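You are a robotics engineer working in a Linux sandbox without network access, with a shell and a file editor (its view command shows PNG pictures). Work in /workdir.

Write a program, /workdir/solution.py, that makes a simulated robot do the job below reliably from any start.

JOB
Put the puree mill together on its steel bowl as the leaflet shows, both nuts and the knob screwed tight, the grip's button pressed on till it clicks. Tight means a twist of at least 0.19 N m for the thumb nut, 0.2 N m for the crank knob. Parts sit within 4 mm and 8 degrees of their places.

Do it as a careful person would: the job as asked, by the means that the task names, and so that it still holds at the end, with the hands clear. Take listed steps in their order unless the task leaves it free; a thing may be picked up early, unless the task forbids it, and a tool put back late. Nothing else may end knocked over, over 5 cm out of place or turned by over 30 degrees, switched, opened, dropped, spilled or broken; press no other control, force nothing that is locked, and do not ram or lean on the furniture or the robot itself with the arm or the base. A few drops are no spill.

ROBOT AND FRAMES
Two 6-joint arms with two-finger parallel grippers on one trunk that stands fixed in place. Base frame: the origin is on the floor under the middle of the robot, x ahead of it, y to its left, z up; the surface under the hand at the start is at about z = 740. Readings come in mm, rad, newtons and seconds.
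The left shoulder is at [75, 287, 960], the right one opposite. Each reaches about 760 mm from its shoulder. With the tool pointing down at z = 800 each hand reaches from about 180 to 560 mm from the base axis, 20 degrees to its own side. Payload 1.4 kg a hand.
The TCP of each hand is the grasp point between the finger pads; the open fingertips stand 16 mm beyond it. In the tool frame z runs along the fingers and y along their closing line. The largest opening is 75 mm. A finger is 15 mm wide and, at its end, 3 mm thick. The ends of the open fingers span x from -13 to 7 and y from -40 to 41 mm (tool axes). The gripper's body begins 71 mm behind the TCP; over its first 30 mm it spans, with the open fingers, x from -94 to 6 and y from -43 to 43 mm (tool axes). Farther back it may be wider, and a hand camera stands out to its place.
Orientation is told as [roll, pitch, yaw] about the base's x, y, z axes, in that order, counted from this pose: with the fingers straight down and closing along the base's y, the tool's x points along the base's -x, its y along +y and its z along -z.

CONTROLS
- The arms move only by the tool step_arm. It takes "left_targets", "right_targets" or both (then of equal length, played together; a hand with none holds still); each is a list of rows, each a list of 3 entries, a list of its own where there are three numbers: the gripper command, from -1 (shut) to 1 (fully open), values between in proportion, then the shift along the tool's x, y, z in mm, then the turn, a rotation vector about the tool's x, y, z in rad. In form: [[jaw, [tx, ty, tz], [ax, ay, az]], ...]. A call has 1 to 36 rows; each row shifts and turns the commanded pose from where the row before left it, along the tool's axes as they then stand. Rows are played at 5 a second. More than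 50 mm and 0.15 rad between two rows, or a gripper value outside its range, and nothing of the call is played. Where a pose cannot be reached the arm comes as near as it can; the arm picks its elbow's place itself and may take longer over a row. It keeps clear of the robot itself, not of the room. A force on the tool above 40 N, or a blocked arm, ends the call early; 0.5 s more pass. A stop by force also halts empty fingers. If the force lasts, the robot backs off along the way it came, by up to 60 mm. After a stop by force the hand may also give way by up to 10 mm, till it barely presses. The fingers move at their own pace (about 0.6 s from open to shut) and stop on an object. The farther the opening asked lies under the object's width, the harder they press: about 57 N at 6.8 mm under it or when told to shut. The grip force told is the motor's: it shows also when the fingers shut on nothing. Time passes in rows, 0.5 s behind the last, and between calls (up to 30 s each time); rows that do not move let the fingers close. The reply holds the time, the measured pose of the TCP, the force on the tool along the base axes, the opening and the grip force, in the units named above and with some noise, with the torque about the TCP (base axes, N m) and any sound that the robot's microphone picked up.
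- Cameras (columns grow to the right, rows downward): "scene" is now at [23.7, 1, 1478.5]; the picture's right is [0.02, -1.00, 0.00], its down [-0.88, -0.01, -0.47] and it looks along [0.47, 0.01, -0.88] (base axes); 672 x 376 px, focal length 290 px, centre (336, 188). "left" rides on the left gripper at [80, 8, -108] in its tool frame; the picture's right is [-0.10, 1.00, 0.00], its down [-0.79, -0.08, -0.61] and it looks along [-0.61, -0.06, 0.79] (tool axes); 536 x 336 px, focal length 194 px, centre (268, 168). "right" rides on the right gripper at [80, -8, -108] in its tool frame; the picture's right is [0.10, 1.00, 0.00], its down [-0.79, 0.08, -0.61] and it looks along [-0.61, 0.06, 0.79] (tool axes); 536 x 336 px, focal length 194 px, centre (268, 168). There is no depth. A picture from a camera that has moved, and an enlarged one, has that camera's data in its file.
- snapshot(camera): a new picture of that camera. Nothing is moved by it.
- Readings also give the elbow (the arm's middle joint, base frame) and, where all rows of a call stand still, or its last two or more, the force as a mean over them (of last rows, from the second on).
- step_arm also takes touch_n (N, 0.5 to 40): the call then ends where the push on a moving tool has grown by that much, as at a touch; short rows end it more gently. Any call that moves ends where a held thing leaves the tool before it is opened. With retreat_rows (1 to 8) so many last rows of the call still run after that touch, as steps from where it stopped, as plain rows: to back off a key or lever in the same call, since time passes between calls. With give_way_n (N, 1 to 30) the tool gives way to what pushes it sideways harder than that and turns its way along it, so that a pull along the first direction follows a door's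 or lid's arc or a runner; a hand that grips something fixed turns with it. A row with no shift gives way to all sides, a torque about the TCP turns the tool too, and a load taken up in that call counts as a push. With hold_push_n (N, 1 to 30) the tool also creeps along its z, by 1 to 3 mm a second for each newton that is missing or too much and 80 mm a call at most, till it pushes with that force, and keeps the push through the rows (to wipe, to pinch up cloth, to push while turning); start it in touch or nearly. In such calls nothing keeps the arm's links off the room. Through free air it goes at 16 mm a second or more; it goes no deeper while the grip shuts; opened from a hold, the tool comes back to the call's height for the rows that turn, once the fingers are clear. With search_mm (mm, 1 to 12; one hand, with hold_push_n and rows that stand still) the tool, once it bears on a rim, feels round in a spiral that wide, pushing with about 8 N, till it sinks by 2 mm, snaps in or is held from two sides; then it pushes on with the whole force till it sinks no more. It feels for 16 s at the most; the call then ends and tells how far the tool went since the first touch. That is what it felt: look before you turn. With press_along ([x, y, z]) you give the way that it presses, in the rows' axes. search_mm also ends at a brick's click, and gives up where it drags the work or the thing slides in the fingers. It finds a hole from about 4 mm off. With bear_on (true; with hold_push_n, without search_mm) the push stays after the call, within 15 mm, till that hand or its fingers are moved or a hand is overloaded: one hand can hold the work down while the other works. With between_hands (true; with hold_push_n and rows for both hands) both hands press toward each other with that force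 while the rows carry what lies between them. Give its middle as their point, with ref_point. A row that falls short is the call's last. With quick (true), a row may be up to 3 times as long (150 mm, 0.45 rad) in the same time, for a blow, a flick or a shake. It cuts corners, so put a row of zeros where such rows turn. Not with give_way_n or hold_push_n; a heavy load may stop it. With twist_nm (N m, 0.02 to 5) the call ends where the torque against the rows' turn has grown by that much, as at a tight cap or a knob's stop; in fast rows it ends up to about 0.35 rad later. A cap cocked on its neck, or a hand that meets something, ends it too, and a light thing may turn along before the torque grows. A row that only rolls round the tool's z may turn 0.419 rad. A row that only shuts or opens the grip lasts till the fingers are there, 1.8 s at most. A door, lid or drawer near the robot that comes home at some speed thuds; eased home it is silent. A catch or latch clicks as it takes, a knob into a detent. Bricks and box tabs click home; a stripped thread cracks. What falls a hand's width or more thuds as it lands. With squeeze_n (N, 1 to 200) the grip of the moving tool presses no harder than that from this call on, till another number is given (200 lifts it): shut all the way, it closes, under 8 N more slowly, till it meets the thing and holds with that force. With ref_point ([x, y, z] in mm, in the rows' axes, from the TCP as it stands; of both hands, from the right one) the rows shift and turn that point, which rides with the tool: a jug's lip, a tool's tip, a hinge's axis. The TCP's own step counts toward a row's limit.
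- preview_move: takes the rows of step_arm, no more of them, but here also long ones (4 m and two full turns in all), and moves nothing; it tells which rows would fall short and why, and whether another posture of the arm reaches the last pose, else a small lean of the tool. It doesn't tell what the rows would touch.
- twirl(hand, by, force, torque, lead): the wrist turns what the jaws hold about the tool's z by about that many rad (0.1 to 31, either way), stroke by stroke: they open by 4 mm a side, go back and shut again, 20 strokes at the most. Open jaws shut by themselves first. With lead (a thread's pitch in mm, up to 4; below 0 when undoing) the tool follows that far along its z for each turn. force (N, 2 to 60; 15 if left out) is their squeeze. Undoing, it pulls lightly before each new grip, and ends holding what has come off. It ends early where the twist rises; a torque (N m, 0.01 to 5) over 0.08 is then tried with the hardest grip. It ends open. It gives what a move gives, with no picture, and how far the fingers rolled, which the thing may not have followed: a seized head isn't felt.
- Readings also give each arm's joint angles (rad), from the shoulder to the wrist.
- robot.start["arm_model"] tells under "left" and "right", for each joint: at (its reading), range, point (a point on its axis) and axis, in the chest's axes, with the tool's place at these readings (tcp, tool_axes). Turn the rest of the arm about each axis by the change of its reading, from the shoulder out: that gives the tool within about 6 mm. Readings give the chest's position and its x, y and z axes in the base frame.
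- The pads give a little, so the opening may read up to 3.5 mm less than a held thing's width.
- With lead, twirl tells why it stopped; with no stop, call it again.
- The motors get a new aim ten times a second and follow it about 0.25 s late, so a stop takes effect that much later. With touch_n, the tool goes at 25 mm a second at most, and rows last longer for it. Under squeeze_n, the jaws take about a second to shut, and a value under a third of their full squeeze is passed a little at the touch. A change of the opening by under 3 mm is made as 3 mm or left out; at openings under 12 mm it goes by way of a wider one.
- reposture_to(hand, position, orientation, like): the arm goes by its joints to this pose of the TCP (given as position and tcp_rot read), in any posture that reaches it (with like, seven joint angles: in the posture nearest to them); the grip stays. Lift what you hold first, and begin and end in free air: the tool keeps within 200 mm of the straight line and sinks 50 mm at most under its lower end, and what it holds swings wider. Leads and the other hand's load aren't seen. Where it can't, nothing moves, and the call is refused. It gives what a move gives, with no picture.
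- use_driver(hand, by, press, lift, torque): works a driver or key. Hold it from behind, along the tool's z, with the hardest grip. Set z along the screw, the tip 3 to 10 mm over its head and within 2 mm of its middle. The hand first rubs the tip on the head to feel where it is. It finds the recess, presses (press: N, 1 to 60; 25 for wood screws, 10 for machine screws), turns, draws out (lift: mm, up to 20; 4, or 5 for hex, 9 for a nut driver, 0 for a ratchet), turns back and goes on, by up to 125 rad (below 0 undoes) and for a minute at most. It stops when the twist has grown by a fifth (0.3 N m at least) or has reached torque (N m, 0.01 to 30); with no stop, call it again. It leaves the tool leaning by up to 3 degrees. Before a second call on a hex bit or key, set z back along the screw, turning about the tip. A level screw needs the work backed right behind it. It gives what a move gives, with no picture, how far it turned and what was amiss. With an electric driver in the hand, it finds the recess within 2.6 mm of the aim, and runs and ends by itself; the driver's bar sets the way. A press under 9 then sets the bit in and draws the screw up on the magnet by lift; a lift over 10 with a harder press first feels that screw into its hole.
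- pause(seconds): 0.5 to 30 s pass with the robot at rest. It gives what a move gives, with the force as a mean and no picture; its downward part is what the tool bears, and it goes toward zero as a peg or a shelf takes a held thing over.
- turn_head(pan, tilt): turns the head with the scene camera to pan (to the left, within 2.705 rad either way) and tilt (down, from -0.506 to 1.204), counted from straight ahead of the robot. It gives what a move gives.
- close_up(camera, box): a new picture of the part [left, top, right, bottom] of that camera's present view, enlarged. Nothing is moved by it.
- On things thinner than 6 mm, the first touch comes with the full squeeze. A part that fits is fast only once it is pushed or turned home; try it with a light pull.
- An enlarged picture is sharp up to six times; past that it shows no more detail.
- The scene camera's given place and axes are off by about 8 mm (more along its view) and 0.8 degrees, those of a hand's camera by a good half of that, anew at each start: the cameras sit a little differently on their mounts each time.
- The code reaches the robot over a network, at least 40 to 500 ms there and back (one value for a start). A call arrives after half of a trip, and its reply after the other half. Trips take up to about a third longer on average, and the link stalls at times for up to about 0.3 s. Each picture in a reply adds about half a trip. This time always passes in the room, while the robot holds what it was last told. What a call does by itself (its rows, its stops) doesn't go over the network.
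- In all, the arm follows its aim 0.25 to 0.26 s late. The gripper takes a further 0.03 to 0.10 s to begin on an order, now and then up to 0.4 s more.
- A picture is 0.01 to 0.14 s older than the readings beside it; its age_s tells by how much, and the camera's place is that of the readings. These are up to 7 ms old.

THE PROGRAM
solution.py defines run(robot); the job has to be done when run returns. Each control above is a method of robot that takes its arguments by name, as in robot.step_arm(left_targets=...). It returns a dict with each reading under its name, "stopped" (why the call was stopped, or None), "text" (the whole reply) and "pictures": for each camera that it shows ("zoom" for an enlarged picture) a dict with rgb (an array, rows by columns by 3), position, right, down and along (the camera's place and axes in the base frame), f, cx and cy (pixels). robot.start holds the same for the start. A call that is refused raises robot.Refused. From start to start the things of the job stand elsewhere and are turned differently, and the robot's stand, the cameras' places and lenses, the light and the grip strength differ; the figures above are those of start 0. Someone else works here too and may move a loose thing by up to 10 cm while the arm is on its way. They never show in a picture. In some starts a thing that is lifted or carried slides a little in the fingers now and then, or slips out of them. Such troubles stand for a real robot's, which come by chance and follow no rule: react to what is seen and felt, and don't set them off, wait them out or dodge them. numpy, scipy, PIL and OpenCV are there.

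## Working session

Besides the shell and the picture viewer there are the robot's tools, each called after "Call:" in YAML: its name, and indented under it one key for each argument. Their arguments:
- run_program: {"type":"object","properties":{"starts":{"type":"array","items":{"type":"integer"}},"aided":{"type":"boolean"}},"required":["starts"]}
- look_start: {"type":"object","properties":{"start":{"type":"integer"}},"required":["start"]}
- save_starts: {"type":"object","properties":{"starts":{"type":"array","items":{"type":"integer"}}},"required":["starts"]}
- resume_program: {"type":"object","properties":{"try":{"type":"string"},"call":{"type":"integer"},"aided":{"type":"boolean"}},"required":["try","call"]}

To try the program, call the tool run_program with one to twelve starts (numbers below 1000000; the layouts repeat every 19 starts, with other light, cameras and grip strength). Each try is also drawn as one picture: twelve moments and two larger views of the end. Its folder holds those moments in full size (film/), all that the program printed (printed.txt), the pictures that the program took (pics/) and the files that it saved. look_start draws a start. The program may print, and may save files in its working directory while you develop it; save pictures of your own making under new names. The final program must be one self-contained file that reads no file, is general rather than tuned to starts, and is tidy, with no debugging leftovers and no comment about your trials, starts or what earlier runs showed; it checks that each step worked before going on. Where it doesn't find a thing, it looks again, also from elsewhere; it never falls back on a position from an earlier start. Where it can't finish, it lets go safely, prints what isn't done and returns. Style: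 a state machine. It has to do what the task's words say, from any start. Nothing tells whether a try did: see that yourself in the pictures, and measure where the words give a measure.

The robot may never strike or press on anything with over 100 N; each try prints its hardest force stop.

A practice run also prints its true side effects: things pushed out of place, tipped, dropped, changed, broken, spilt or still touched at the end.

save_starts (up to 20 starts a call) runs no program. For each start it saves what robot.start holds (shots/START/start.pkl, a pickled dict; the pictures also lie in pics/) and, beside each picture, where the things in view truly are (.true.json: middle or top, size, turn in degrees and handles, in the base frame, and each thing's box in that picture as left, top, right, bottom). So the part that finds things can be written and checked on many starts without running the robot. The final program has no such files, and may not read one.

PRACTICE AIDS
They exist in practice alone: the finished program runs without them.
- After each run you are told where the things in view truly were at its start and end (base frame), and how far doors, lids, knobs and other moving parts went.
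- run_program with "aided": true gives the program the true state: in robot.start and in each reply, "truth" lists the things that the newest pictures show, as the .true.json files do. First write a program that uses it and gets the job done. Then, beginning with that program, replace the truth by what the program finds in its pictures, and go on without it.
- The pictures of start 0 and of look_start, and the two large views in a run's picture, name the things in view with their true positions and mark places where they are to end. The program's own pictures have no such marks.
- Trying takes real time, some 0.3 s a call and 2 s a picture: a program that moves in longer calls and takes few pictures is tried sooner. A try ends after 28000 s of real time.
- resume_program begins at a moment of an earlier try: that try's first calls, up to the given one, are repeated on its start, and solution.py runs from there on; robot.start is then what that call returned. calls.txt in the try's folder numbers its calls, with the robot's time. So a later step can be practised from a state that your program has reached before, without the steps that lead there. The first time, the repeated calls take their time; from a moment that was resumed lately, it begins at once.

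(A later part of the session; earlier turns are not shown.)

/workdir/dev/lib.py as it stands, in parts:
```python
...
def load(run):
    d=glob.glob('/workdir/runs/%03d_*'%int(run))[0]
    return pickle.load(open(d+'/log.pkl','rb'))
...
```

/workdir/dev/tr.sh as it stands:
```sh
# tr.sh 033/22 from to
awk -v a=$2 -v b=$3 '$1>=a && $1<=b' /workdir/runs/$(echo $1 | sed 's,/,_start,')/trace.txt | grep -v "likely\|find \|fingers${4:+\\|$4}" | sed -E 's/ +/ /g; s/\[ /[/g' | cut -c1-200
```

Call:
run_program:
  starts: [110,112,113,102]
  aided: true

```text
start 110: the program ran to its end; ended at 2290 s after 1312 calls; force stops 0; side effects: mill hopper is still touched; picture: runs/051_start110/film.png
truly, at the start (base frame, mm): mill bowl middle [543.0, -43.0, 777.0], turned -88.0 degrees; mill hopper middle [550.0, 254.0, 782.0], turned -179.0 degrees; sieve disc middle [544.0, -222.0, 757.0], turned 175.0 degrees; mill paddle middle [462.0, -509.0, 788.0], turned -134.0 degrees; mill spring middle [566.0, 89.0, 747.0], turned -140.0 degrees; thrust collar middle [366.0, -122.0, 743.0], turned 86.0 degrees; cross bar middle [333.0, 56.0, 757.0], turned -91.0 degrees; mill crank middle [410.0, -232.0, 767.0], turned 125.0 degrees; thumb nut middle [447.0, 75.0, 747.0], turned -167.0 degrees; thumb nut middle [414.0, -11.0, 747.0], turned -99.0 degrees; crank knob middle [381.0, -331.0, 747.0], turned 72.0 degrees; grip button middle [421.0, -108.0, 747.0], turned 9.0 degrees; bar rest middle [333.0, 56.0, 747.0], turned -91.0 degrees
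truly, at the end (base frame, mm): mill bowl middle [284.0, -78.0, 784.0], turned -96.0 degrees; mill hopper middle [228.0, -81.0, 868.0], turned 180.0 degrees; sieve disc middle [226.0, -61.0, 861.0], turned -5.0 degrees; mill paddle middle [229.0, -94.0, 870.0], turned 22.0 degrees; cross bar middle [231.0, -107.0, 874.0], turned 0.0 degrees; mill crank middle [252.0, -145.0, 867.0], turned -7.0 degrees; wooden grip middle [447.0, 284.0, 757.0], turned 3.0 degrees; thumb nut middle [152.0, -117.0, 908.0], turned -7.0 degrees; thumb nut middle [312.0, -117.0, 845.0], turned 1.0 degrees; crank knob middle [233.0, -135.0, 880.0], turned 161.0 degrees; grip button middle [403.0, 300.0, 747.0], turned 48.0 degrees; bar rest middle [333.0, 56.0, 747.0], turned -91.0 degrees
[30 t48] Setback: the collar is not seen where it was.
[468 t958] Setback: the hopper is not seen where it was.
[629 t1220] The left nut is tightened with 0.37 N m.
[661 t1270] Setback: the hopper is not seen where it was.
[698 t1356] Setback: the right arm stopped: stopped in row 5 (right hand): the held thing left the tool; the commanded pose is now the measured one.
[796 t1538] The right nut is tightened with 0.35 N m.
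[1147 t1973] The knob is tightened with 0.41 N m.
[1156 t1979] Setback: the right arm finds no free way.
[1192 t2056] Setback: the crank is not seen where it was.
[1229 t2133] Setback: the right hand has no hold on the mill.
[1256 t2183] Setback: the right hand has no hold on the mill.
[1283 t2234] Setback: the right hand has no hold on the mill.
[1312 t2290] Setback: the right hand has no hold on the mill.
end call 1312 t2290 mounted 11 cpu 249

start 112: the program ran to its end; ended at 1620 s after 722 calls; force stops 0; side effects: mill hopper is still touched; mill nut1 is still touched; picture: runs/051_start112/film.png
truly, at the start (base frame, mm): mill bowl middle [439.0, 101.0, 777.0], turned -18.0 degrees; mill hopper middle [503.0, 314.0, 782.0], turned -90.0 degrees; sieve disc middle [527.0, -102.0, 757.0], turned -84.0 degrees; mill paddle middle [495.0, -275.0, 788.0], turned 150.0 degrees; mill spring middle [337.0, 356.0, 747.0], turned 64.0 degrees; thrust collar middle [349.0, -62.0, 743.0], turned -176.0 degrees; cross bar middle [238.0, 171.0, 757.0], turned -82.0 degrees; mill crank middle [291.0, -308.0, 767.0], turned -93.0 degrees; wooden grip middle [324.0, -164.0, 757.0], turned 102.0 degrees; thumb nut middle [373.0, 302.0, 747.0], turned -168.0 degrees; thumb nut middle [313.0, 428.0, 747.0], turned -158.0 degrees; crank knob middle [222.0, -174.0, 747.0], turned 34.0 degrees; grip button middle [395.0, -220.0, 747.0], turned 84.0 degrees; bar rest middle [238.0, 171.0, 747.0], turned -82.0 degrees
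truly, at the end (base frame, mm): mill bowl middle [302.0, -30.0, 777.0], turned -50.0 degrees; mill hopper middle [303.0, -29.0, 845.0], turned -114.0 degrees; sieve disc middle [303.0, -30.0, 823.0], turned -37.0 degrees; mill paddle middle [304.0, -28.0, 857.0], turned -26.0 degrees; cross bar middle [304.0, -28.0, 872.0], turned -114.0 degrees; wooden grip middle [324.0, -164.0, 757.0], turned 102.0 degrees; thumb nut middle [339.0, 54.0, 904.0], turned -122.0 degrees; crank knob middle [379.0, 300.0, 747.0], turned -116.0 degrees; bar rest middle [238.0, 172.0, 747.0], turned -82.0 degrees; leaflet middle [729.0, 97.0, 873.0], turned -90.0 degrees
[376 t844] Setback: the left arm stopped: stopped in row 5 (left hand): the held thing left the tool; the commanded pose is now the measured one.
[408 t911] Setback: the hopper is not seen where it was.
[450 t1005] Setback: the hopper is not seen where it was.
[491 t1099] Setback: the hopper is not seen where it was.
[531 t1189] Setback: the hopper is not seen where it was.
[565 t1272] Setback: the left arm stopped: stopped in row 4 (left hand): the held thing left the tool; the commanded pose is now the measured one.
[608 t1369] Setback: the left arm stopped: stopped in row 6 (left hand): the held thing left the tool; the commanded pose is now the measured one.
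[641 t1436] Setback: the hopper is not seen where it was.
[681 t1526] Setback: the hopper is not seen where it was.
[722 t1618] Setback: the hopper is not seen where it was.
end call 722 t1618 mounted 7 cpu 206

start 113: the program ran to its end; ended at 1730 s after 987 calls; force stops 0; side effects: none; picture: runs/051_start113/film.png
truly, at the start (base frame, mm): mill bowl middle [575.0, 191.0, 777.0], turned -100.0 degrees; mill hopper middle [638.0, 487.0, 782.0], turned -67.0 degrees; sieve disc middle [596.0, -55.0, 757.0], turned -12.0 degrees; mill paddle middle [471.0, -285.0, 788.0], turned 104.0 degrees; mill spring middle [494.0, 348.0, 747.0], turned 66.0 degrees; thrust collar middle [451.0, 163.0, 743.0], turned -87.0 degrees; cross bar middle [406.0, 383.0, 757.0], turned -99.0 degrees; mill crank middle [487.0, 14.0, 767.0], turned -114.0 degrees; wooden grip middle [433.0, 210.0, 757.0], turned 30.0 degrees; thumb nut middle [351.0, 41.0, 747.0], turned -34.0 degrees; thumb nut middle [549.0, 315.0, 747.0], turned 55.0 degrees; crank knob middle [648.0, 62.0, 747.0], turned 87.0 degrees; grip button middle [406.0, 84.0, 747.0], turned 161.0 degrees; bar rest middle [406.0, 383.0, 747.0], turned -99.0 degrees
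truly, at the end (base frame, mm): mill bowl middle [333.0, -28.0, 777.0], turned -141.0 degrees; mill hopper middle [332.0, -29.0, 842.0], turned -66.0 degrees; sieve disc middle [332.0, -30.0, 820.0], turned 86.0 degrees; mill paddle middle [333.0, -30.0, 854.0], turned -162.0 degrees; mill spring middle [333.0, -31.0, 852.0], turned -14.0 degrees; thrust collar middle [333.0, -31.0, 862.0], turned 129.0 degrees; cross bar middle [333.0, -30.0, 869.0], turned 114.0 degrees; mill crank middle [323.0, -8.0, 905.0], turned 112.0 degrees; wooden grip middle [314.0, 15.0, 907.0], turned -35.0 degrees; thumb nut middle [367.0, -108.0, 879.0], turned 67.0 degrees; thumb nut middle [298.0, 50.0, 879.0], turned 66.0 degrees; crank knob middle [333.0, -30.0, 897.0], turned -106.0 degrees; grip button middle [314.0, 16.0, 931.0], turned 128.0 degrees; bar rest middle [406.0, 383.0, 747.0], turned -99.0 degrees
[439 t879] The left nut is tightened with 0.40 N m.
[465 t927] Setback: the right arm stopped: stopped in row 5 (right hand): the held thing left the tool; the commanded pose is now the measured one.
[642 t1184] The right nut is tightened with 0.36 N m.
[872 t1524] The knob is tightened with 0.34 N m.
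[923 t1612] Setback: the button is not seen where it was.
[967 t1701] The button clicked.
[987 t1730] The mill is assembled.
end call 987 t1730 mounted 13 cpu 200

start 102: the program ran to its end; ended at 918 s after 386 calls; force stops 0; side effects: none; picture: runs/051_start102/film.png
truly, at the start (base frame, mm): mill bowl middle [483.0, -13.0, 777.0], turned 169.0 degrees; mill hopper middle [451.0, 195.0, 782.0], turned 97.0 degrees; sieve disc middle [458.0, -195.0, 757.0], turned -110.0 degrees; mill paddle middle [222.0, -382.0, 788.0], turned 73.0 degrees; mill spring middle [274.0, -93.0, 747.0], turned 5.0 degrees; thrust collar middle [374.0, -398.0, 743.0], turned -38.0 degrees; cross bar middle [260.0, 219.0, 757.0], turned -116.0 degrees; mill crank middle [217.0, -196.0, 767.0], turned 105.0 degrees; wooden grip middle [459.0, -316.0, 757.0], turned -112.0 degrees; thumb nut middle [208.0, 89.0, 747.0], turned 60.0 degrees; thumb nut middle [331.0, -112.0, 747.0], turned 125.0 degrees; crank knob middle [277.0, -275.0, 747.0], turned 39.0 degrees; grip button middle [356.0, 20.0, 747.0], turned 153.0 degrees; bar rest middle [260.0, 219.0, 747.0], turned -116.0 degrees
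truly, at the end (base frame, mm): mill bowl middle [333.0, 22.0, 777.0], turned -163.0 degrees; mill hopper middle [364.0, 198.0, 809.0], turned 163.0 degrees; sieve disc middle [458.0, -195.0, 757.0], turned -110.0 degrees; mill paddle middle [222.0, -382.0, 788.0], turned 73.0 degrees; mill spring middle [411.0, -345.0, 747.0], turned -79.0 degrees; thrust collar middle [374.0, -398.0, 743.0], turned -38.0 degrees; cross bar middle [213.0, 241.0, 743.0], turned -121.0 degrees; mill crank middle [217.0, -196.0, 767.0], turned 105.0 degrees; wooden grip middle [459.0, -316.0, 757.0], turned -112.0 degrees; thumb nut middle [379.0, 315.0, 747.0], turned -143.0 degrees; thumb nut middle [383.0, -254.0, 747.0], turned 95.0 degrees; crank knob middle [441.0, 360.0, 747.0], turned 133.0 degrees; grip button middle [397.0, -299.0, 747.0], turned 72.0 degrees; bar rest middle [260.0, 218.0, 747.0], turned -117.0 degrees; leaflet middle [705.0, 27.0, 873.0], turned -91.0 degrees
[66 t156] Setback: the left nut is not seen where it was.
[139 t359] Setback: the right arm stopped: stopped in row 8 (right hand): the held thing left the tool; the commanded pose is now the measured one.
[195 t495] Setback: the hopper is not on the mill.
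[260 t648] Setback: the hopper is nowhere to be seen.
[281 t694] Setback: the hopper is nowhere to be seen.
[302 t739] Setback: the hopper is nowhere to be seen.
[323 t785] Setback: the hopper is nowhere to be seen.
[344 t827] Setback: the hopper is nowhere to be seen.
[365 t872] Setback: the hopper is nowhere to be seen.
[386 t918] Setback: the hopper is nowhere to be seen.
end call 386 t918 mounted 1 cpu 244
```

```bash
cd /workdir; ls runs/051_*; sh dev/tr.sh 051/102 120 200 "look " | cut -c1-170
```

```text
runs/051_start102:
calls.txt
ck
film
film.png
log.pkl
pics
printed.txt
solution.py
trace.txt

runs/051_start110:
calls.txt
ck
film
film.png
log.pkl
pics
printed.txt
solution.py
trace.txt

runs/051_start112:
calls.txt
ck
film
film.png
log.pkl
pics
printed.txt
solution.py
trace.txt

runs/051_start113:
calls.txt
ck
film
film.png
log.pkl
pics
printed.txt
solution.py
trace.txt
122 316 grips left True 30 28.1 59.2
127 322 == CHOOSE
127 322 == FETCH right bowl 1.0 [467.5 0.5 800. -0.55 0. -0. 0. ] [408.6 0.71 800. 0.07 0. 0. 0. ]
134 345 measure bowl True [(0.62, 594)] [-0.13 -0.01 -0. -0. 0. 0. ] [484.05 -13.78 740. ] -3.0 T[483.0, -13.0] z[740.0, 814.0] yaw169.0 tilt0
136 352 settle [0.74 -0.57 -0.8 -0. -0. -0. ]
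137 354 grips right True 5.5 5.2 58.9
139 359 ## Setback: the right arm stopped: stopped in row 8 (right hand): the held thing left the tool; the commanded pose is now the measured one.
139 359 == RECOVER
148 370 == SEARCH
148 370 == CHOOSE
148 370 == FETCH right bowl 0.7 [431.29 0.75 800. 0.14 -0. -0. 0. ] [402.54 1.02 800. 0.02 0. 0. 0. ]
155 405 measure bowl True [(0.66, 602)] [-0.04 -0.03 -0. 0. 0. -0. ] [432.23 -39.68 740. ] 6.0 T[432.0, -40.0] z[740.0, 814.0] yaw-169.0 tilt0
157 412 settle [0.32 -0.19 0.29 -0. -0. 0. ]
158 414 grips right True 5.5 5.5 58.7
160 421 grips right True 5.5 5.5 58.8
165 427 == CHECK right bowl
169 427 measure bowl True [(0.61, 1047)] [-2.76 3.78 -0. -0. -0. -0. ] [327.24 23.78 740. ] -0.0 T[326.0, 23.0] z[740.0, 814.0] yaw-159.0 tilt0
169 427 check bowl [-2.76 3.78 -0. ] 0.0 -0.0
169 427 ## The bowl is in place.
169 427 == CHOOSE
169 427 == FETCH left hopper 0.3 [361.36 -0.4 799.12 -0.54 0.18 0. 0. ] [343.87 -0.96 859.12 -0.44 0.18 0. 0. ]
175 450 measure hopper True [(0.75, 1065)] [0.04 0.08 0. 0. -0. 0.01] [452.63 194.63 740. ] 96.5 T[451.0, 195.0] z[740.0, 824.0] yaw97.0 tilt0
178 462 settle [0.73 0.36 0.07 0. -0. 0. ]
179 463 grips left True 4.5 3.5 59.6
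180 465 == ALIGN left hopper
181 472 grips left True 4.5 2.6 58.9
185 472 hold hopper True [(0.45, 1657), (0.63, 1673)] [-1.33 -2.18 -6.67 -1.66 1.27 -3.14] [324.48 21.44 827. ] 67.0 T[325.0, 22.0] z[823.0, 915.0] yaw67.0 tilt2
185 472 measure bowl True [(0.52, 676)] [0.35 0.17 0. -0. 0. -0. ] [327.59 23.94 740. ] -0.0 T[326.0, 23.0] z[740.0, 814.0] yaw-159.0 tilt0
185 472 == INSERT left hopper
187 486 settle [-0.55 0.31 0.42 0. 0.01 -0. ]
188 491 short 6.213117135131256
188 491 grips left True 4.5 2.6 59.4
188 491 == RELEASE left hopper
191 495 == CHECK left hopper
195 495 measure hopper False [(0.08, 2218), (0.1, 2101)] [0. 0. 0. 0. 0. 0.] [327.59 23.94 800. ] 70.0 T[326.0, 76.0] z[752.0, 974.0] yaw127.0 tilt41
195 495 ## Setback: the hopper is not on the mill.
195 495 == RECOVER
```

```bash
cd /workdir; sh dev/tr.sh 051/112 360 410 | cut -c1-170; cat dev/calls.py dev/fitview.py
```

```text
360 809 measure hopper True [(0.78, 765)] [-0.35 -1.62 -2.78 -0.85 -0.01 -1.28] [322.48 -2.04 800.74] 69.2 T[322.0, -2.0] z[799.0, 887.0] yaw-110.0 tilt1
360 809 raised 1.3 [0.15 0.35 1.12]
362 813 look left 167 [-0.73 -0.23 0.43 0.04 -0.02 -0.11]
363 813 measure hopper True [(0.78, 883)] [-0.72 -0.02 2.16 -1.68 0.97 -0.22] [321.76 -2.05 802.9 ] 68.9 T[323.0, 0.0] z[798.0, 892.0] yaw-111.0 tilt3
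363 813 raised 5.7 [0.1 2.16 3.63]
363 813 grips right True 30 29.5 56.7
363 813 look left 167 [0. 0. 0. 0. 0. 0.]
364 813 look right 162 [-0.28 0.83 -0.45 0. 0.05 0.2 ]
366 813 measure bar True [(0.76, 617)] [1.14 -0.11 -2.05 2.14 -0.68 -0.19] [324.59 0.18 866.79] 68.7 T[325.0, 0.0] z[864.0, 880.0] yaw-111.0 tilt3
366 813 check bar [1.14 -0.11 -2.05] 2.3 -0.2
366 813 ## The bar is in place.
366 813 == CHOOSE
366 813 == BRACE left left nut
366 813 grips right True 30 29.5 56.7
366 813 == FETCH left left nut 2.4 [286.93 0.47 760. 0.06 0. -0. -0. ] [367.24 -0.64 891.16 0.01 -0.04 -0. 0. ]
370 830 look left 510 [0.26 -0.49 0.28 -0.05 -0.1 -0.01]
371 830 measure left nut True [(0.79, 228)] [-0.04 -0.01 0. 0. -0. -0. ] [316.26 428.77 740. ] -0.0 T[313.0, 428.0] z[740.0, 754.0] yaw-158.0 tilt0
374 840 look left 459 [0.04 -0.08 -0.02 -0.11 0.04 -0.04]
374 840 settle [1.65 -0.15 0.86 -0. -0. -0. ]
375 842 grips left True 26 24.5 57.4
376 844 ## Setback: the left arm stopped: stopped in row 5 (left hand): the held thing left the tool; the commanded pose is now the measured one.
376 844 == RECOVER
387 857 == SEARCH
387 857 == CHOOSE
387 857 == BRACE left left nut
390 875 look right 122 [-0.26 0.17 0.96 0.08 -0.16 -0.14]
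392 880 look right 197 [-0.45 0.49 -0.37 0.06 -0.01 0.07]
392 880 settle [0.32 0.11 -0.16 0. -0. -0. ]
393 883 grips right True 30 29.5 56.7
393 883 == FETCH left left nut 2.8 [280.63 0.48 760. -0.48 0. -0. 0. ] [367.15 -0.65 892. 0.02 0. 0. 0. ]
396 892 look left 625 [0.2 0.46 -0.42 0.06 -0.07 -0. ]
397 892 measure left nut True [(0.75, 228)] [-0.01 0.12 0. 0. -0. 0. ] [309.31 428.76 740. ] 0.0 T[306.0, 428.0] z[740.0, 754.0] yaw31.0 tilt0
399 898 look left 673 [0.16 -0.36 0.08 -0.05 0.07 -0.1 ]
399 898 settle [0.35 -0.38 0.28 0. -0. -0. ]
400 900 grips left True 26 24.8 57.0
401 901 == ALIGN left left nut
403 911 grips left True 26 24.8 57.6
404 911 look left 178 [-2.18 -2.21 2.6 0.1 -0.03 -0.23]
405 911 measure hopper True [(0.9, 295)] [-2.33 -2.4 0.19 0.51 0.17 -0.51] [320.12 -3.67 802.94] 68.6 T[321.0, -3.0] z[798.0, 891.0] yaw-111.0 tilt2
405 911 raised 4.7 [1.16 2.49 3.38]
405 911 grips right True 30 29.5 57.0
405 911 look left 178 [0. 0. 0. 0. 0. 0.]
406 911 look right 177 [0.71 -0.84 -0.43 -0.06 0.02 -0.1 ]
408 911 hold left nut True [(0.75, 271)] [-0.01 -0.35 -0.25 0.05 -0.13 -0. ] [351.89 79.23 899.49] 69.1 T[351.0, 79.0] z[899.0, 914.0] yaw100.0 tilt2
408 911 measure hopper False [(0.33, 264), (0.33, 264)] [0. 0. 0. 0. 0. 0.] [320.12 -3.67 802.94] 68.6 T[321.0, -3.0] z[798.0, 891.0] yaw-111.0 tilt2
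408 911 ## Setback: the hopper is not seen where it was.
408 911 == RECOVER
"""calls.py 028/25 a b"""
import pickle,sys,glob,numpy as np
np.set_printoptions(precision=2,suppress=True,linewidth=200)
d=glob.glob('/workdir/runs/'+sys.argv[1].replace('/','_start'))[0];L=pickle.load(open(d+'/log.pkl','rb'))
for n,name,k,r in L:
    if int(sys.argv[2])<=n<=int(sys.argv[3]) and name=='step_arm':
        h='left' if 'left_targets' in k else 'right';rows=k[h+'_targets']
        print(n,r['time'],h[0],len(rows),'jaw %.0f'%((rows[-1][0]+1)*37.5),np.array(r[h+'_position']),np.array(r[h+'_tcp_rot']),'F',np.array(r[h+'_ft_force']),'T',np.array(r[h+'_wrist_torque']),r[h+'_gripper_width'],r[h+'_gripper_force'],r.get('heard') or '',(r['stopped'] or '')[:70])
"""fitview.py rundir-prefix name... : overlays of saved fits"""
from harness import *
d=glob.glob('/workdir/runs/'+sys.argv[1].replace('/','_start'))[0];ims=[]
for n in sys.argv[2:]:
    for p in sorted(glob.glob(d+f'/ck/f*{n}*.pkl')):
        f=max(undump(p),key=lambda x:x.score)
        for v in f.views: ims.append(overlay(v,[(s,f.pose@pl) for s,pl in f.shapes],f.others,size=(400,300),label=os.path.basename(p)[1:-4]+' %.2f'%f.score,margin=int(os.environ.get('M',25))))
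save_img(ims,min(len(ims),4))
```

```bash
cd /workdir; sh dev/tr.sh 051/110 1130 1230 "tighten" | cut -c1-170; cd dev; python3 calls.py 051/110 1146 1170 | cut -c1-190
```

```text
1137 1961 stroke 51 True -1.81 0.43 29.0 54.1 None
1140 1963 look right 227 [0.88 -0.61 -0.01 0.09 0.01 -0.21]
1141 1963 measure hopper True [(0.8, 387)] [-0.31 0.03 -0.14 -0.19 0. -0.16] [319.94 -79.57 801.6 ] 104.4 T[324.0, -79.0] z[799.0, 889.0] yaw103.0 tilt1
1141 1963 raised 2.6 [0.57 0.7 2.51]
1141 1963 grips left True 26 24.8 54.2
1141 1963 measure knob True [(0.79, 227)] [-0.23 0.25 0.02 0. 0. 0. ] [318.4 -81.76 891.41] 135.8 T[322.0, -81.0] z[891.0, 906.0] yaw-96.0 tilt1
1141 1963 nut [-0.96 -0.55 0.17] [2.28 -1.51 0.88]
1145 1971 stroke 52 True -1.33 0.71 28.0 53.9 None
1150 1976 == CHECK right knob
1151 1976 look right 250 [-0.02 0.72 0.1 0.04 -0.16 0.17]
1152 1976 measure hopper True [(0.8, 410)] [-0.59 -0.57 -0.63 -0.43 0.01 -0.18] [319.35 -80.13 800.98] 104.2 T[324.0, -79.0] z[799.0, 888.0] yaw103.0 tilt1
1152 1976 raised 1.5 [0.42 0.21 1.74]
1154 1979 look right 237 [-0.06 0.21 0.09 -0.06 0.12 -0. ]
1155 1979 measure hopper True [(0.73, 447)] [0.18 0.76 2.29 1.49 1.47 0.35] [319.53 -79.37 803.26] 104.5 T[324.0, -80.0] z[798.0, 892.0] yaw103.0 tilt3
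1155 1979 raised 5.9 [0.62 3.71 2.82]
1155 1979 grips left True 26 24.8 54.4
1155 1979 look right 237 [0. 0. 0. 0. 0. 0.]
1156 1979 measure knob True [(0.74, 228)] [-1.08 -0.91 0.52 0.13 0.28 0.01] [320.2 -83.58 893.36] 136.0 T[325.0, -83.0] z[892.0, 907.0] yaw-109.0 tilt3
1156 1979 check knob [-1.08 -0.91 0.52] 0.3 0.0
1156 1979 ## The knob is in place.
1156 1979 == CHOOSE
1156 1979 == BRACE left grip
1156 1979 ## Setback: the right arm finds no free way.
1156 1979 == RECOVER
1168 2002 == SEARCH
1168 2002 == CHOOSE
1168 2002 == BRACE left grip
1171 2016 look right 52 [1.4 0.54 -0.17 0.07 -0.02 0.53]
1173 2021 look right 44 [-0.99 -0.37 -0.68 0.2 -0.19 -0.52]
1173 2021 settle [-1.57 -0.67 -0.9 0. 0. -0.01]
1175 2026 look right 57 [2.68 -0.33 1.26 -0.44 0.49 0.79]
1175 2026 settle [3.11 -0.09 1.04 -0.01 0.01 0.01]
1177 2030 look right 45 [-0.55 -0.27 -0.24 0.17 0.04 -0.08]
1177 2030 settle [-1.76 -0.5 -0.91 0. 0.01 -0. ]
1178 2032 grips right True 30 29.6 53.7
1178 2032 == FETCH left grip 1.6 [380.98 0.08 764.9 0.03 0. -0.21 0. ] [452.26 -0.86 914.67 -0.45 0. -0.21 0. ]
1181 2040 look left 677 [-0.21 -0.85 1.59 -0.09 0.06 -0.1 ]
1182 2040 measure grip True [(0.56, 340)] [0.02 -0.06 0. -0. 0. 0. ] [441.95 329.37 740. ] -9.0 T[449.0, 329.0] z[740.0, 774.0] yaw10.0 tilt0
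1184 2046 look left 774 [0.34 -0.14 0.01 -0.02 -0.08 -0.03]
1184 2046 settle [0.89 -1.21 1.32 -0.01 -0. 0. ]
1185 2048 grips left True 24 22.0 54.2
1186 2049 == ALIGN left grip
1187 2056 grips left True 24 22.0 53.6
1188 2056 look left 154 [-2.2 -0.86 -1.64 0.02 -0.22 0.03]
1189 2056 measure hopper True [(0.76, 608)] [-0.71 -2.43 -0.51 -0.08 -0.24 -0.45] [319.58 -81.82 802.24] 103.0 T[323.0, -79.0] z[799.0, 890.0] yaw102.0 tilt2
1189 2056 raised 4.7 [-0.18 2.47 2.01]
1189 2056 grips right True 30 29.6 54.1
1189 2056 look left 154 [0. 0. 0. 0. 0. 0.]
1190 2056 look right 50 [-2.34 1.8 -1.27 -0.14 -0.49 -0.69]
1192 2056 hold grip True [(0.57, 269)] [-0.29 1.37 -1.32 0.57 0.23 0. ] [353.84 -37.95 945.62] -90.0 T[358.0, -37.0] z[946.0, 980.0] yaw-72.0 tilt1
1192 2056 measure crank False [(0.06, 203), (0.05, 203)] [0. 0. 0. 0. 0. 0.] [318.98 -79.35 879.97] 44.4 T[318.0, -54.0] z[878.0, 935.0] yaw100.0 tilt2
1192 2056 ## Setback: the crank is not seen where it was.
1192 2056 == RECOVER
1196 2071 grips left True 24 22.0 54.4
1197 2071 look left 830 [-0.06 0.15 1.56 -0.11 -0.02 0.02]
1210 2088 == SEARCH
1210 2088 == CHOOSE
1210 2088 == BRACE left grip
1213 2103 look right 74 [0.12 -0.75 0.47 0.11 -0.08 0.01]
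1215 2108 look right 90 [-0.33 0.66 -0.34 0.1 -0.02 0. ]
1215 2108 settle [-0.32 0.53 0.41 0. -0. -0. ]
1216 2110 grips right False 30 0.0 41.4
1219 2115 look right 94 [1.01 -0.71 0.86 -0.17 0.22 0.45]
1219 2115 settle [1.88 -0.25 1.77 0. 0. 0. ]
1221 2120 look right 90 [0.49 -0.34 -0.2 0.11 0.05 -0.08]
1221 2120 settle [0.57 -0.23 -0.61 0. -0. -0. ]
1222 2121 grips right False 30 0.0 41.0
1225 2127 look right 99 [-1.06 1.18 -0.53 0.16 -0.3 -0.49]
1225 2127 settle [-0.98 1.53 0.29 0. -0.01 -0.01]
1227 2131 look right 100 [0.17 -0.03 0.05 -0.13 0.11 0.28]
1227 2131 settle [0.1 0.02 -0.54 -0. 0. 0.01]
1228 2132 grips right False 30 0.0 41.1
1229 2133 ## Setback: the right hand has no hold on the mill.
1229 2133 == RECOVER
1146 1972.2 r 1 jaw 45 [321.9 -76.4 914.9] [ 0.05  0.03 -0.68] F [1.2 0.7 0.7] T [-0.02 -0.01  0.08] 45.2 0.0  
1147 1973.0 r 1 jaw 45 [322.  -77.3 914.7] [ 0.06  0.01 -0.35] F [2.3 1.2 0.1] T [ 0.01 -0.01 -0.08] 45.2 0.1  
1148 1974.0 r 1 jaw 45 [322.7 -77.  915.2] [ 0.07  0.01 -0.35] F [5.2 2.4 1.3] T [0.03 0.06 0.08] 45.2 0.1  
1149 1974.7 r 1 jaw 45 [322.9 -77.8 914.9] [ 0.07  0.01 -0.35] F [-0.5  0.2  0. ] T [0.02 0.02 0.03] 45.2 0.0  
1150 1975.9 r 3 jaw 45 [321.6 -78.5 935.6] [ 0.06  0.01 -0.35] F [-5.3 -3.4 -2.2] T [ 0.04 -0.05  0.01] 45.2 0.1  
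1153 1979.0 l 9 jaw 0 [305.3 -36.  890. ] [-0.22 -1.23 -1.12] F [-0.4  0.7 -0.1] T [-0.19 -0.15 -0.04] 24.8 54.4  
1157 1986.7 l 1 jaw 46 [305.4 -35.9 889.9] [-0.22 -1.23 -1.12] F [-1.   1.2 -0.6] T [-0.01 -0.04 -0.02] 45.8 0.0  
1158 1988.5 l 6 jaw 46 [292.5  26.2 918. ] [-0.22 -1.23 -1.12] F [ 1.8 -2.3 -2.5] T [ 0.   -0.05  0.05] 45.8 0.1  
1159 1992.9 r 18 jaw 50 [ 116.2 -536.3  999.2] [ 0.01 -0.04 -1.23] F [ 1.8 -4.8  2.8] T [ 0.06  0.02 -0.08] 50.0 0.0  
1160 2000.8 l 36 jaw 46 [189.1 527.8 986.8] [-0.02 -0.2   0.97] F [ 0.4 -0.7 -0.8] T [ 0.04 -0.01 -0.04] 45.8 0.1  
1161 2002.4 l 5 jaw 46 [121.4 541.4 996.2] [-0.01 -0.05  1.27] F [0.8 2.3 0.8] T [ 0.01 -0.01  0.01] 45.8 0.0  
1169 2011.7 r 28 jaw 50 [ 353.2 -204.   889. ] [-0.06 -0.97  1.83] F [-5.   1.  -0.8] T [-0.04 -0.05 -0.03] 50.0 0.1  
1170 2015.9 r 18 jaw 50 [ 354.4 -202.6  889.1] [-0.05 -0.97  1.83] F [-0.4  0.   0.2] T [ 0.   -0.06 -0.04] 50.0 0.1  
```

View /workdir/runs/051_start110/film.png

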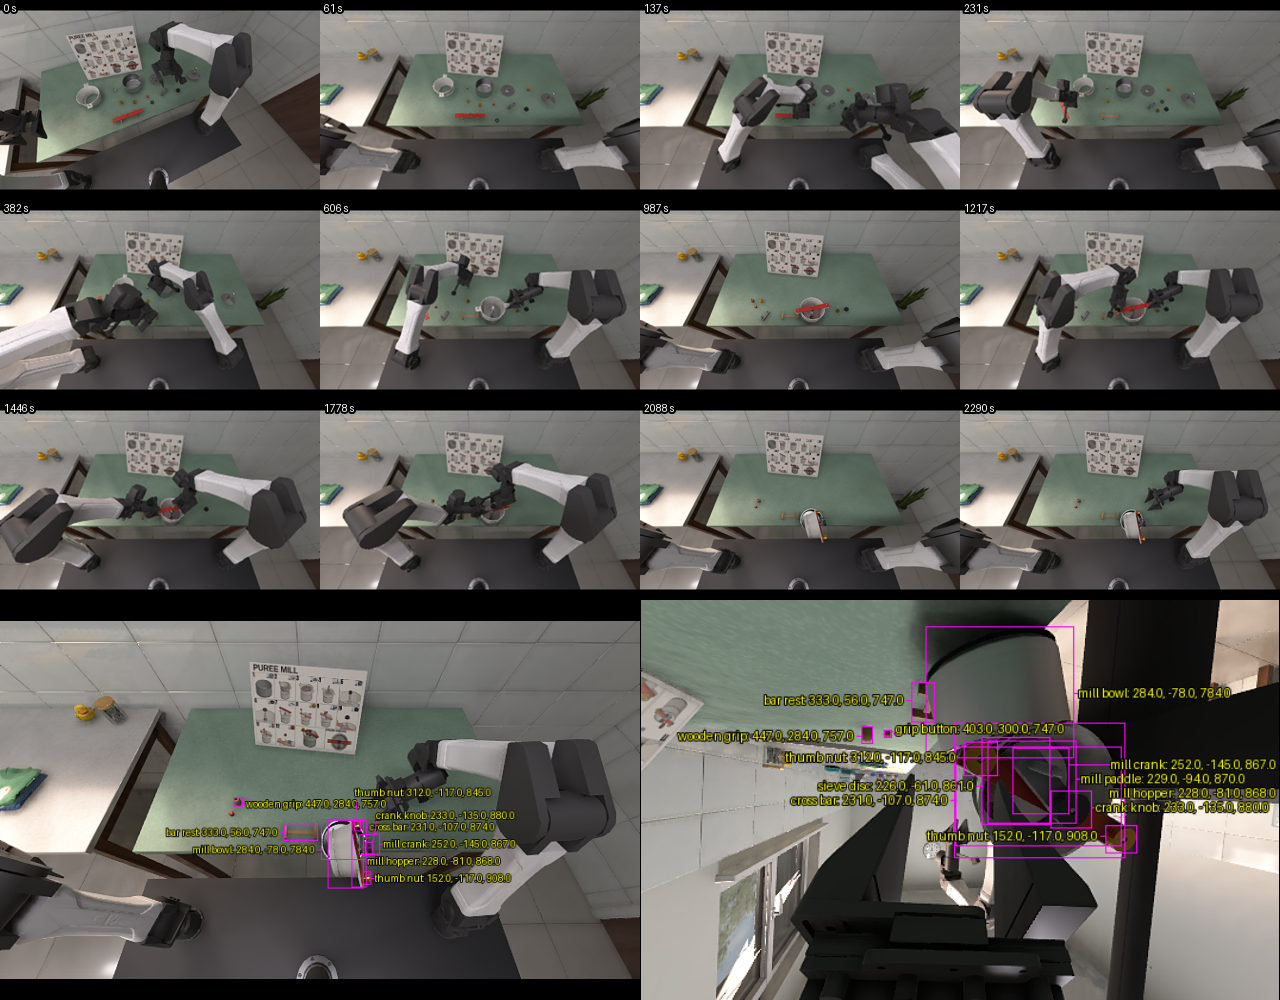

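```bash
cd /workdir/dev; cat kicks.py; cat > tl.py <<'E'
"""tl.py 051/110 a b [names]: truth per call"""
import pickle,sys,glob,numpy as np
np.set_printoptions(precision=1,suppress=True,linewidth=200)
L=pickle.load(open('/workdir/runs/'+sys.argv[1].replace('/','_start')+'/log.pkl','rb'));names=sys.argv[4:] or ['hopper','bowl']
for n,name,k,r in L:
    if int(sys.argv[2])<=n<=int(sys.argv[3]) and name=='step_arm':
        h='left' if 'left_targets' in k else 'right';rows=k[h+'_targets']
        print(n,r['time'],h[0],len(rows),np.array(r[h+'_position']),'F',np.array(r[h+'_ft_force']),r[h+'_gripper_width'],r.get('heard') or '',(r['stopped'] or '')[:20],*[f"{t['name'].split()[-1]}{[int(v) for v in t['centre']]} y{t['yaw']:.0f} t{t['tilt']}" for t in r.get('truth') or [] if any(x in t['name'] for x in names)])
E
python3 tl.py 051/110 1187 1204; python3 tl.py 051/102 186 192
```

```text
"""kicks.py run/start... : jumps of the bowl and hopper once the bowl is placed"""
import pickle,sys,glob,numpy as np
for a in sys.argv[1:]:
  for d in sorted(glob.glob('/workdir/runs/'+a.replace('/','_start')+'*')):
    L=pickle.load(open(d+'/log.pkl','rb'));st={};since={}
    for l in open(d+'/trace.txt'):
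        w=l.split()
        if len(w)>3 and w[2]=='==': st[int(w[0])]=' '.join(w[3:4]+w[5:7]).split(' [')[0]
        if 'is in place' in l: since['mill '+w[4]]=int(w[0])
    last={};out=[]
    for n,name,k,r in L:
        o=[]
        for t in r.get('truth') or []:
            if t['name'] in('mill bowl','mill hopper'):
                v=np.array([*t['centre'],t['yaw'],t['tilt']]);c=v-last.get(t['name'],v);last[t['name']]=v
                if np.abs(c).max()>1 and n>since.get(t['name'],9999): o.append(t['name'][5]+str(c.astype(int).tolist()).replace(' ',''))
        if o: out.append(f"{n} {st[max(x for x in st if x<n)]} "+' '.join(o))
    print(d[14:],'; '.join(out))
1187 2056.5 l 33 [353.6 -42.5 978.4] F [ 1.3 -0.6  1.2] 22.0   bowl[324, -80, 777] y-100 t0 hopper[323, -79, 844] y102 t2
1193 2060.1 r 1 [ 340.7 -169.   876.2] F [ 1.8 -0.4 -2. ] 50.4   bowl[290, -77, 786] y-95 t20 hopper[229, -82, 871] y-178 t75
1194 2061.5 r 4 [ 349.1 -198.6  905.7] F [-2.3  1.9 -2.3] 50.4   bowl[290, -77, 786] y-96 t20 hopper[229, -83, 871] y-178 t75
1195 2069.4 l 36 [448.9 281.4 788.5] F [0.  0.6 1.1] 22.0   bowl[290, -77, 786] y-96 t19 hopper[229, -83, 871] y-177 t75
1196 2071.0 l 5 [448.3 282.  788.8] F [0.2 0.1 0.8] 22.0   bowl[290, -77, 786] y-96 t19 hopper[229, -83, 871] y-177 t76
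1198 2073.5 l 7 [448.4 283.2 767.1] F [-2.9 -0.3  1.5] 22.0   bowl[290, -77, 786] y-96 t19 hopper[229, -83, 871] y-177 t76
1199 2074.5 l 2 [447.9 282.2 767.6] F [ 4.4 -0.2  0.9] 22.0   bowl[290, -77, 786] y-96 t19 hopper[229, -83, 871] y-177 t76
1200 2075.4 l 1 [447.8 282.4 767.3] F [ 0.1 -0.5 -0.3] 40.0   bowl[290, -77, 786] y-96 t19 hopper[229, -83, 871] y-177 t76
1201 2076.8 l 4 [445.3 282.5 803.3] F [ 0.   0.8 -2.1] 40.0   bowl[290, -77, 786] y-96 t19 hopper[229, -83, 871] y-177 t76
1202 2081.3 l 19 [120.5 544.8 995.2] F [1.8 3.9 2.3] 40.0   bowl[290, -77, 786] y-96 t19 hopper[229, -84, 871] y-177 t76
1203 2087.6 r 28 [ 116.4 -532.1  997.4] F [ 0.1  0.8 -1.1] 50.4   bowl[290, -77, 786] y-96 t19 hopper[229, -84, 871] y-177 t77
186 485.8 l 18 [255.5   6.1 886.8] F [ 0.4 -0.2 -1.9] 2.6   bowl[326, 23, 777] y-159 t0 hopper[326, 24, 860] y70 t0
188 490.7 l 18 [256.1   5.4 874.3] F [ 0.   0.3 -0.6] 2.6   bowl[326, 23, 777] y-159 t0 hopper[327, 23, 848] y70 t0
189 491.7 l 1 [255.5   6.  872.1] F [ 2.4 -5.7 -0.7] 2.6   bowl[326, 23, 777] y-159 t0 hopper[326, 23, 845] y70 t0
190 492.9 l 1 [256.4   8.2 872.9] F [-0.2  0.1 -0.2] 26.7   bowl[330, 47, 777] y-163 t0 hopper[326, 76, 864] y130 t44
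191 494.6 l 5 [256.9   8.6 926.2] F [-2.9  4.4 -2. ] 26.4   bowl[330, 47, 777] y-163 t0 hopper[326, 76, 863] y127 t41
```

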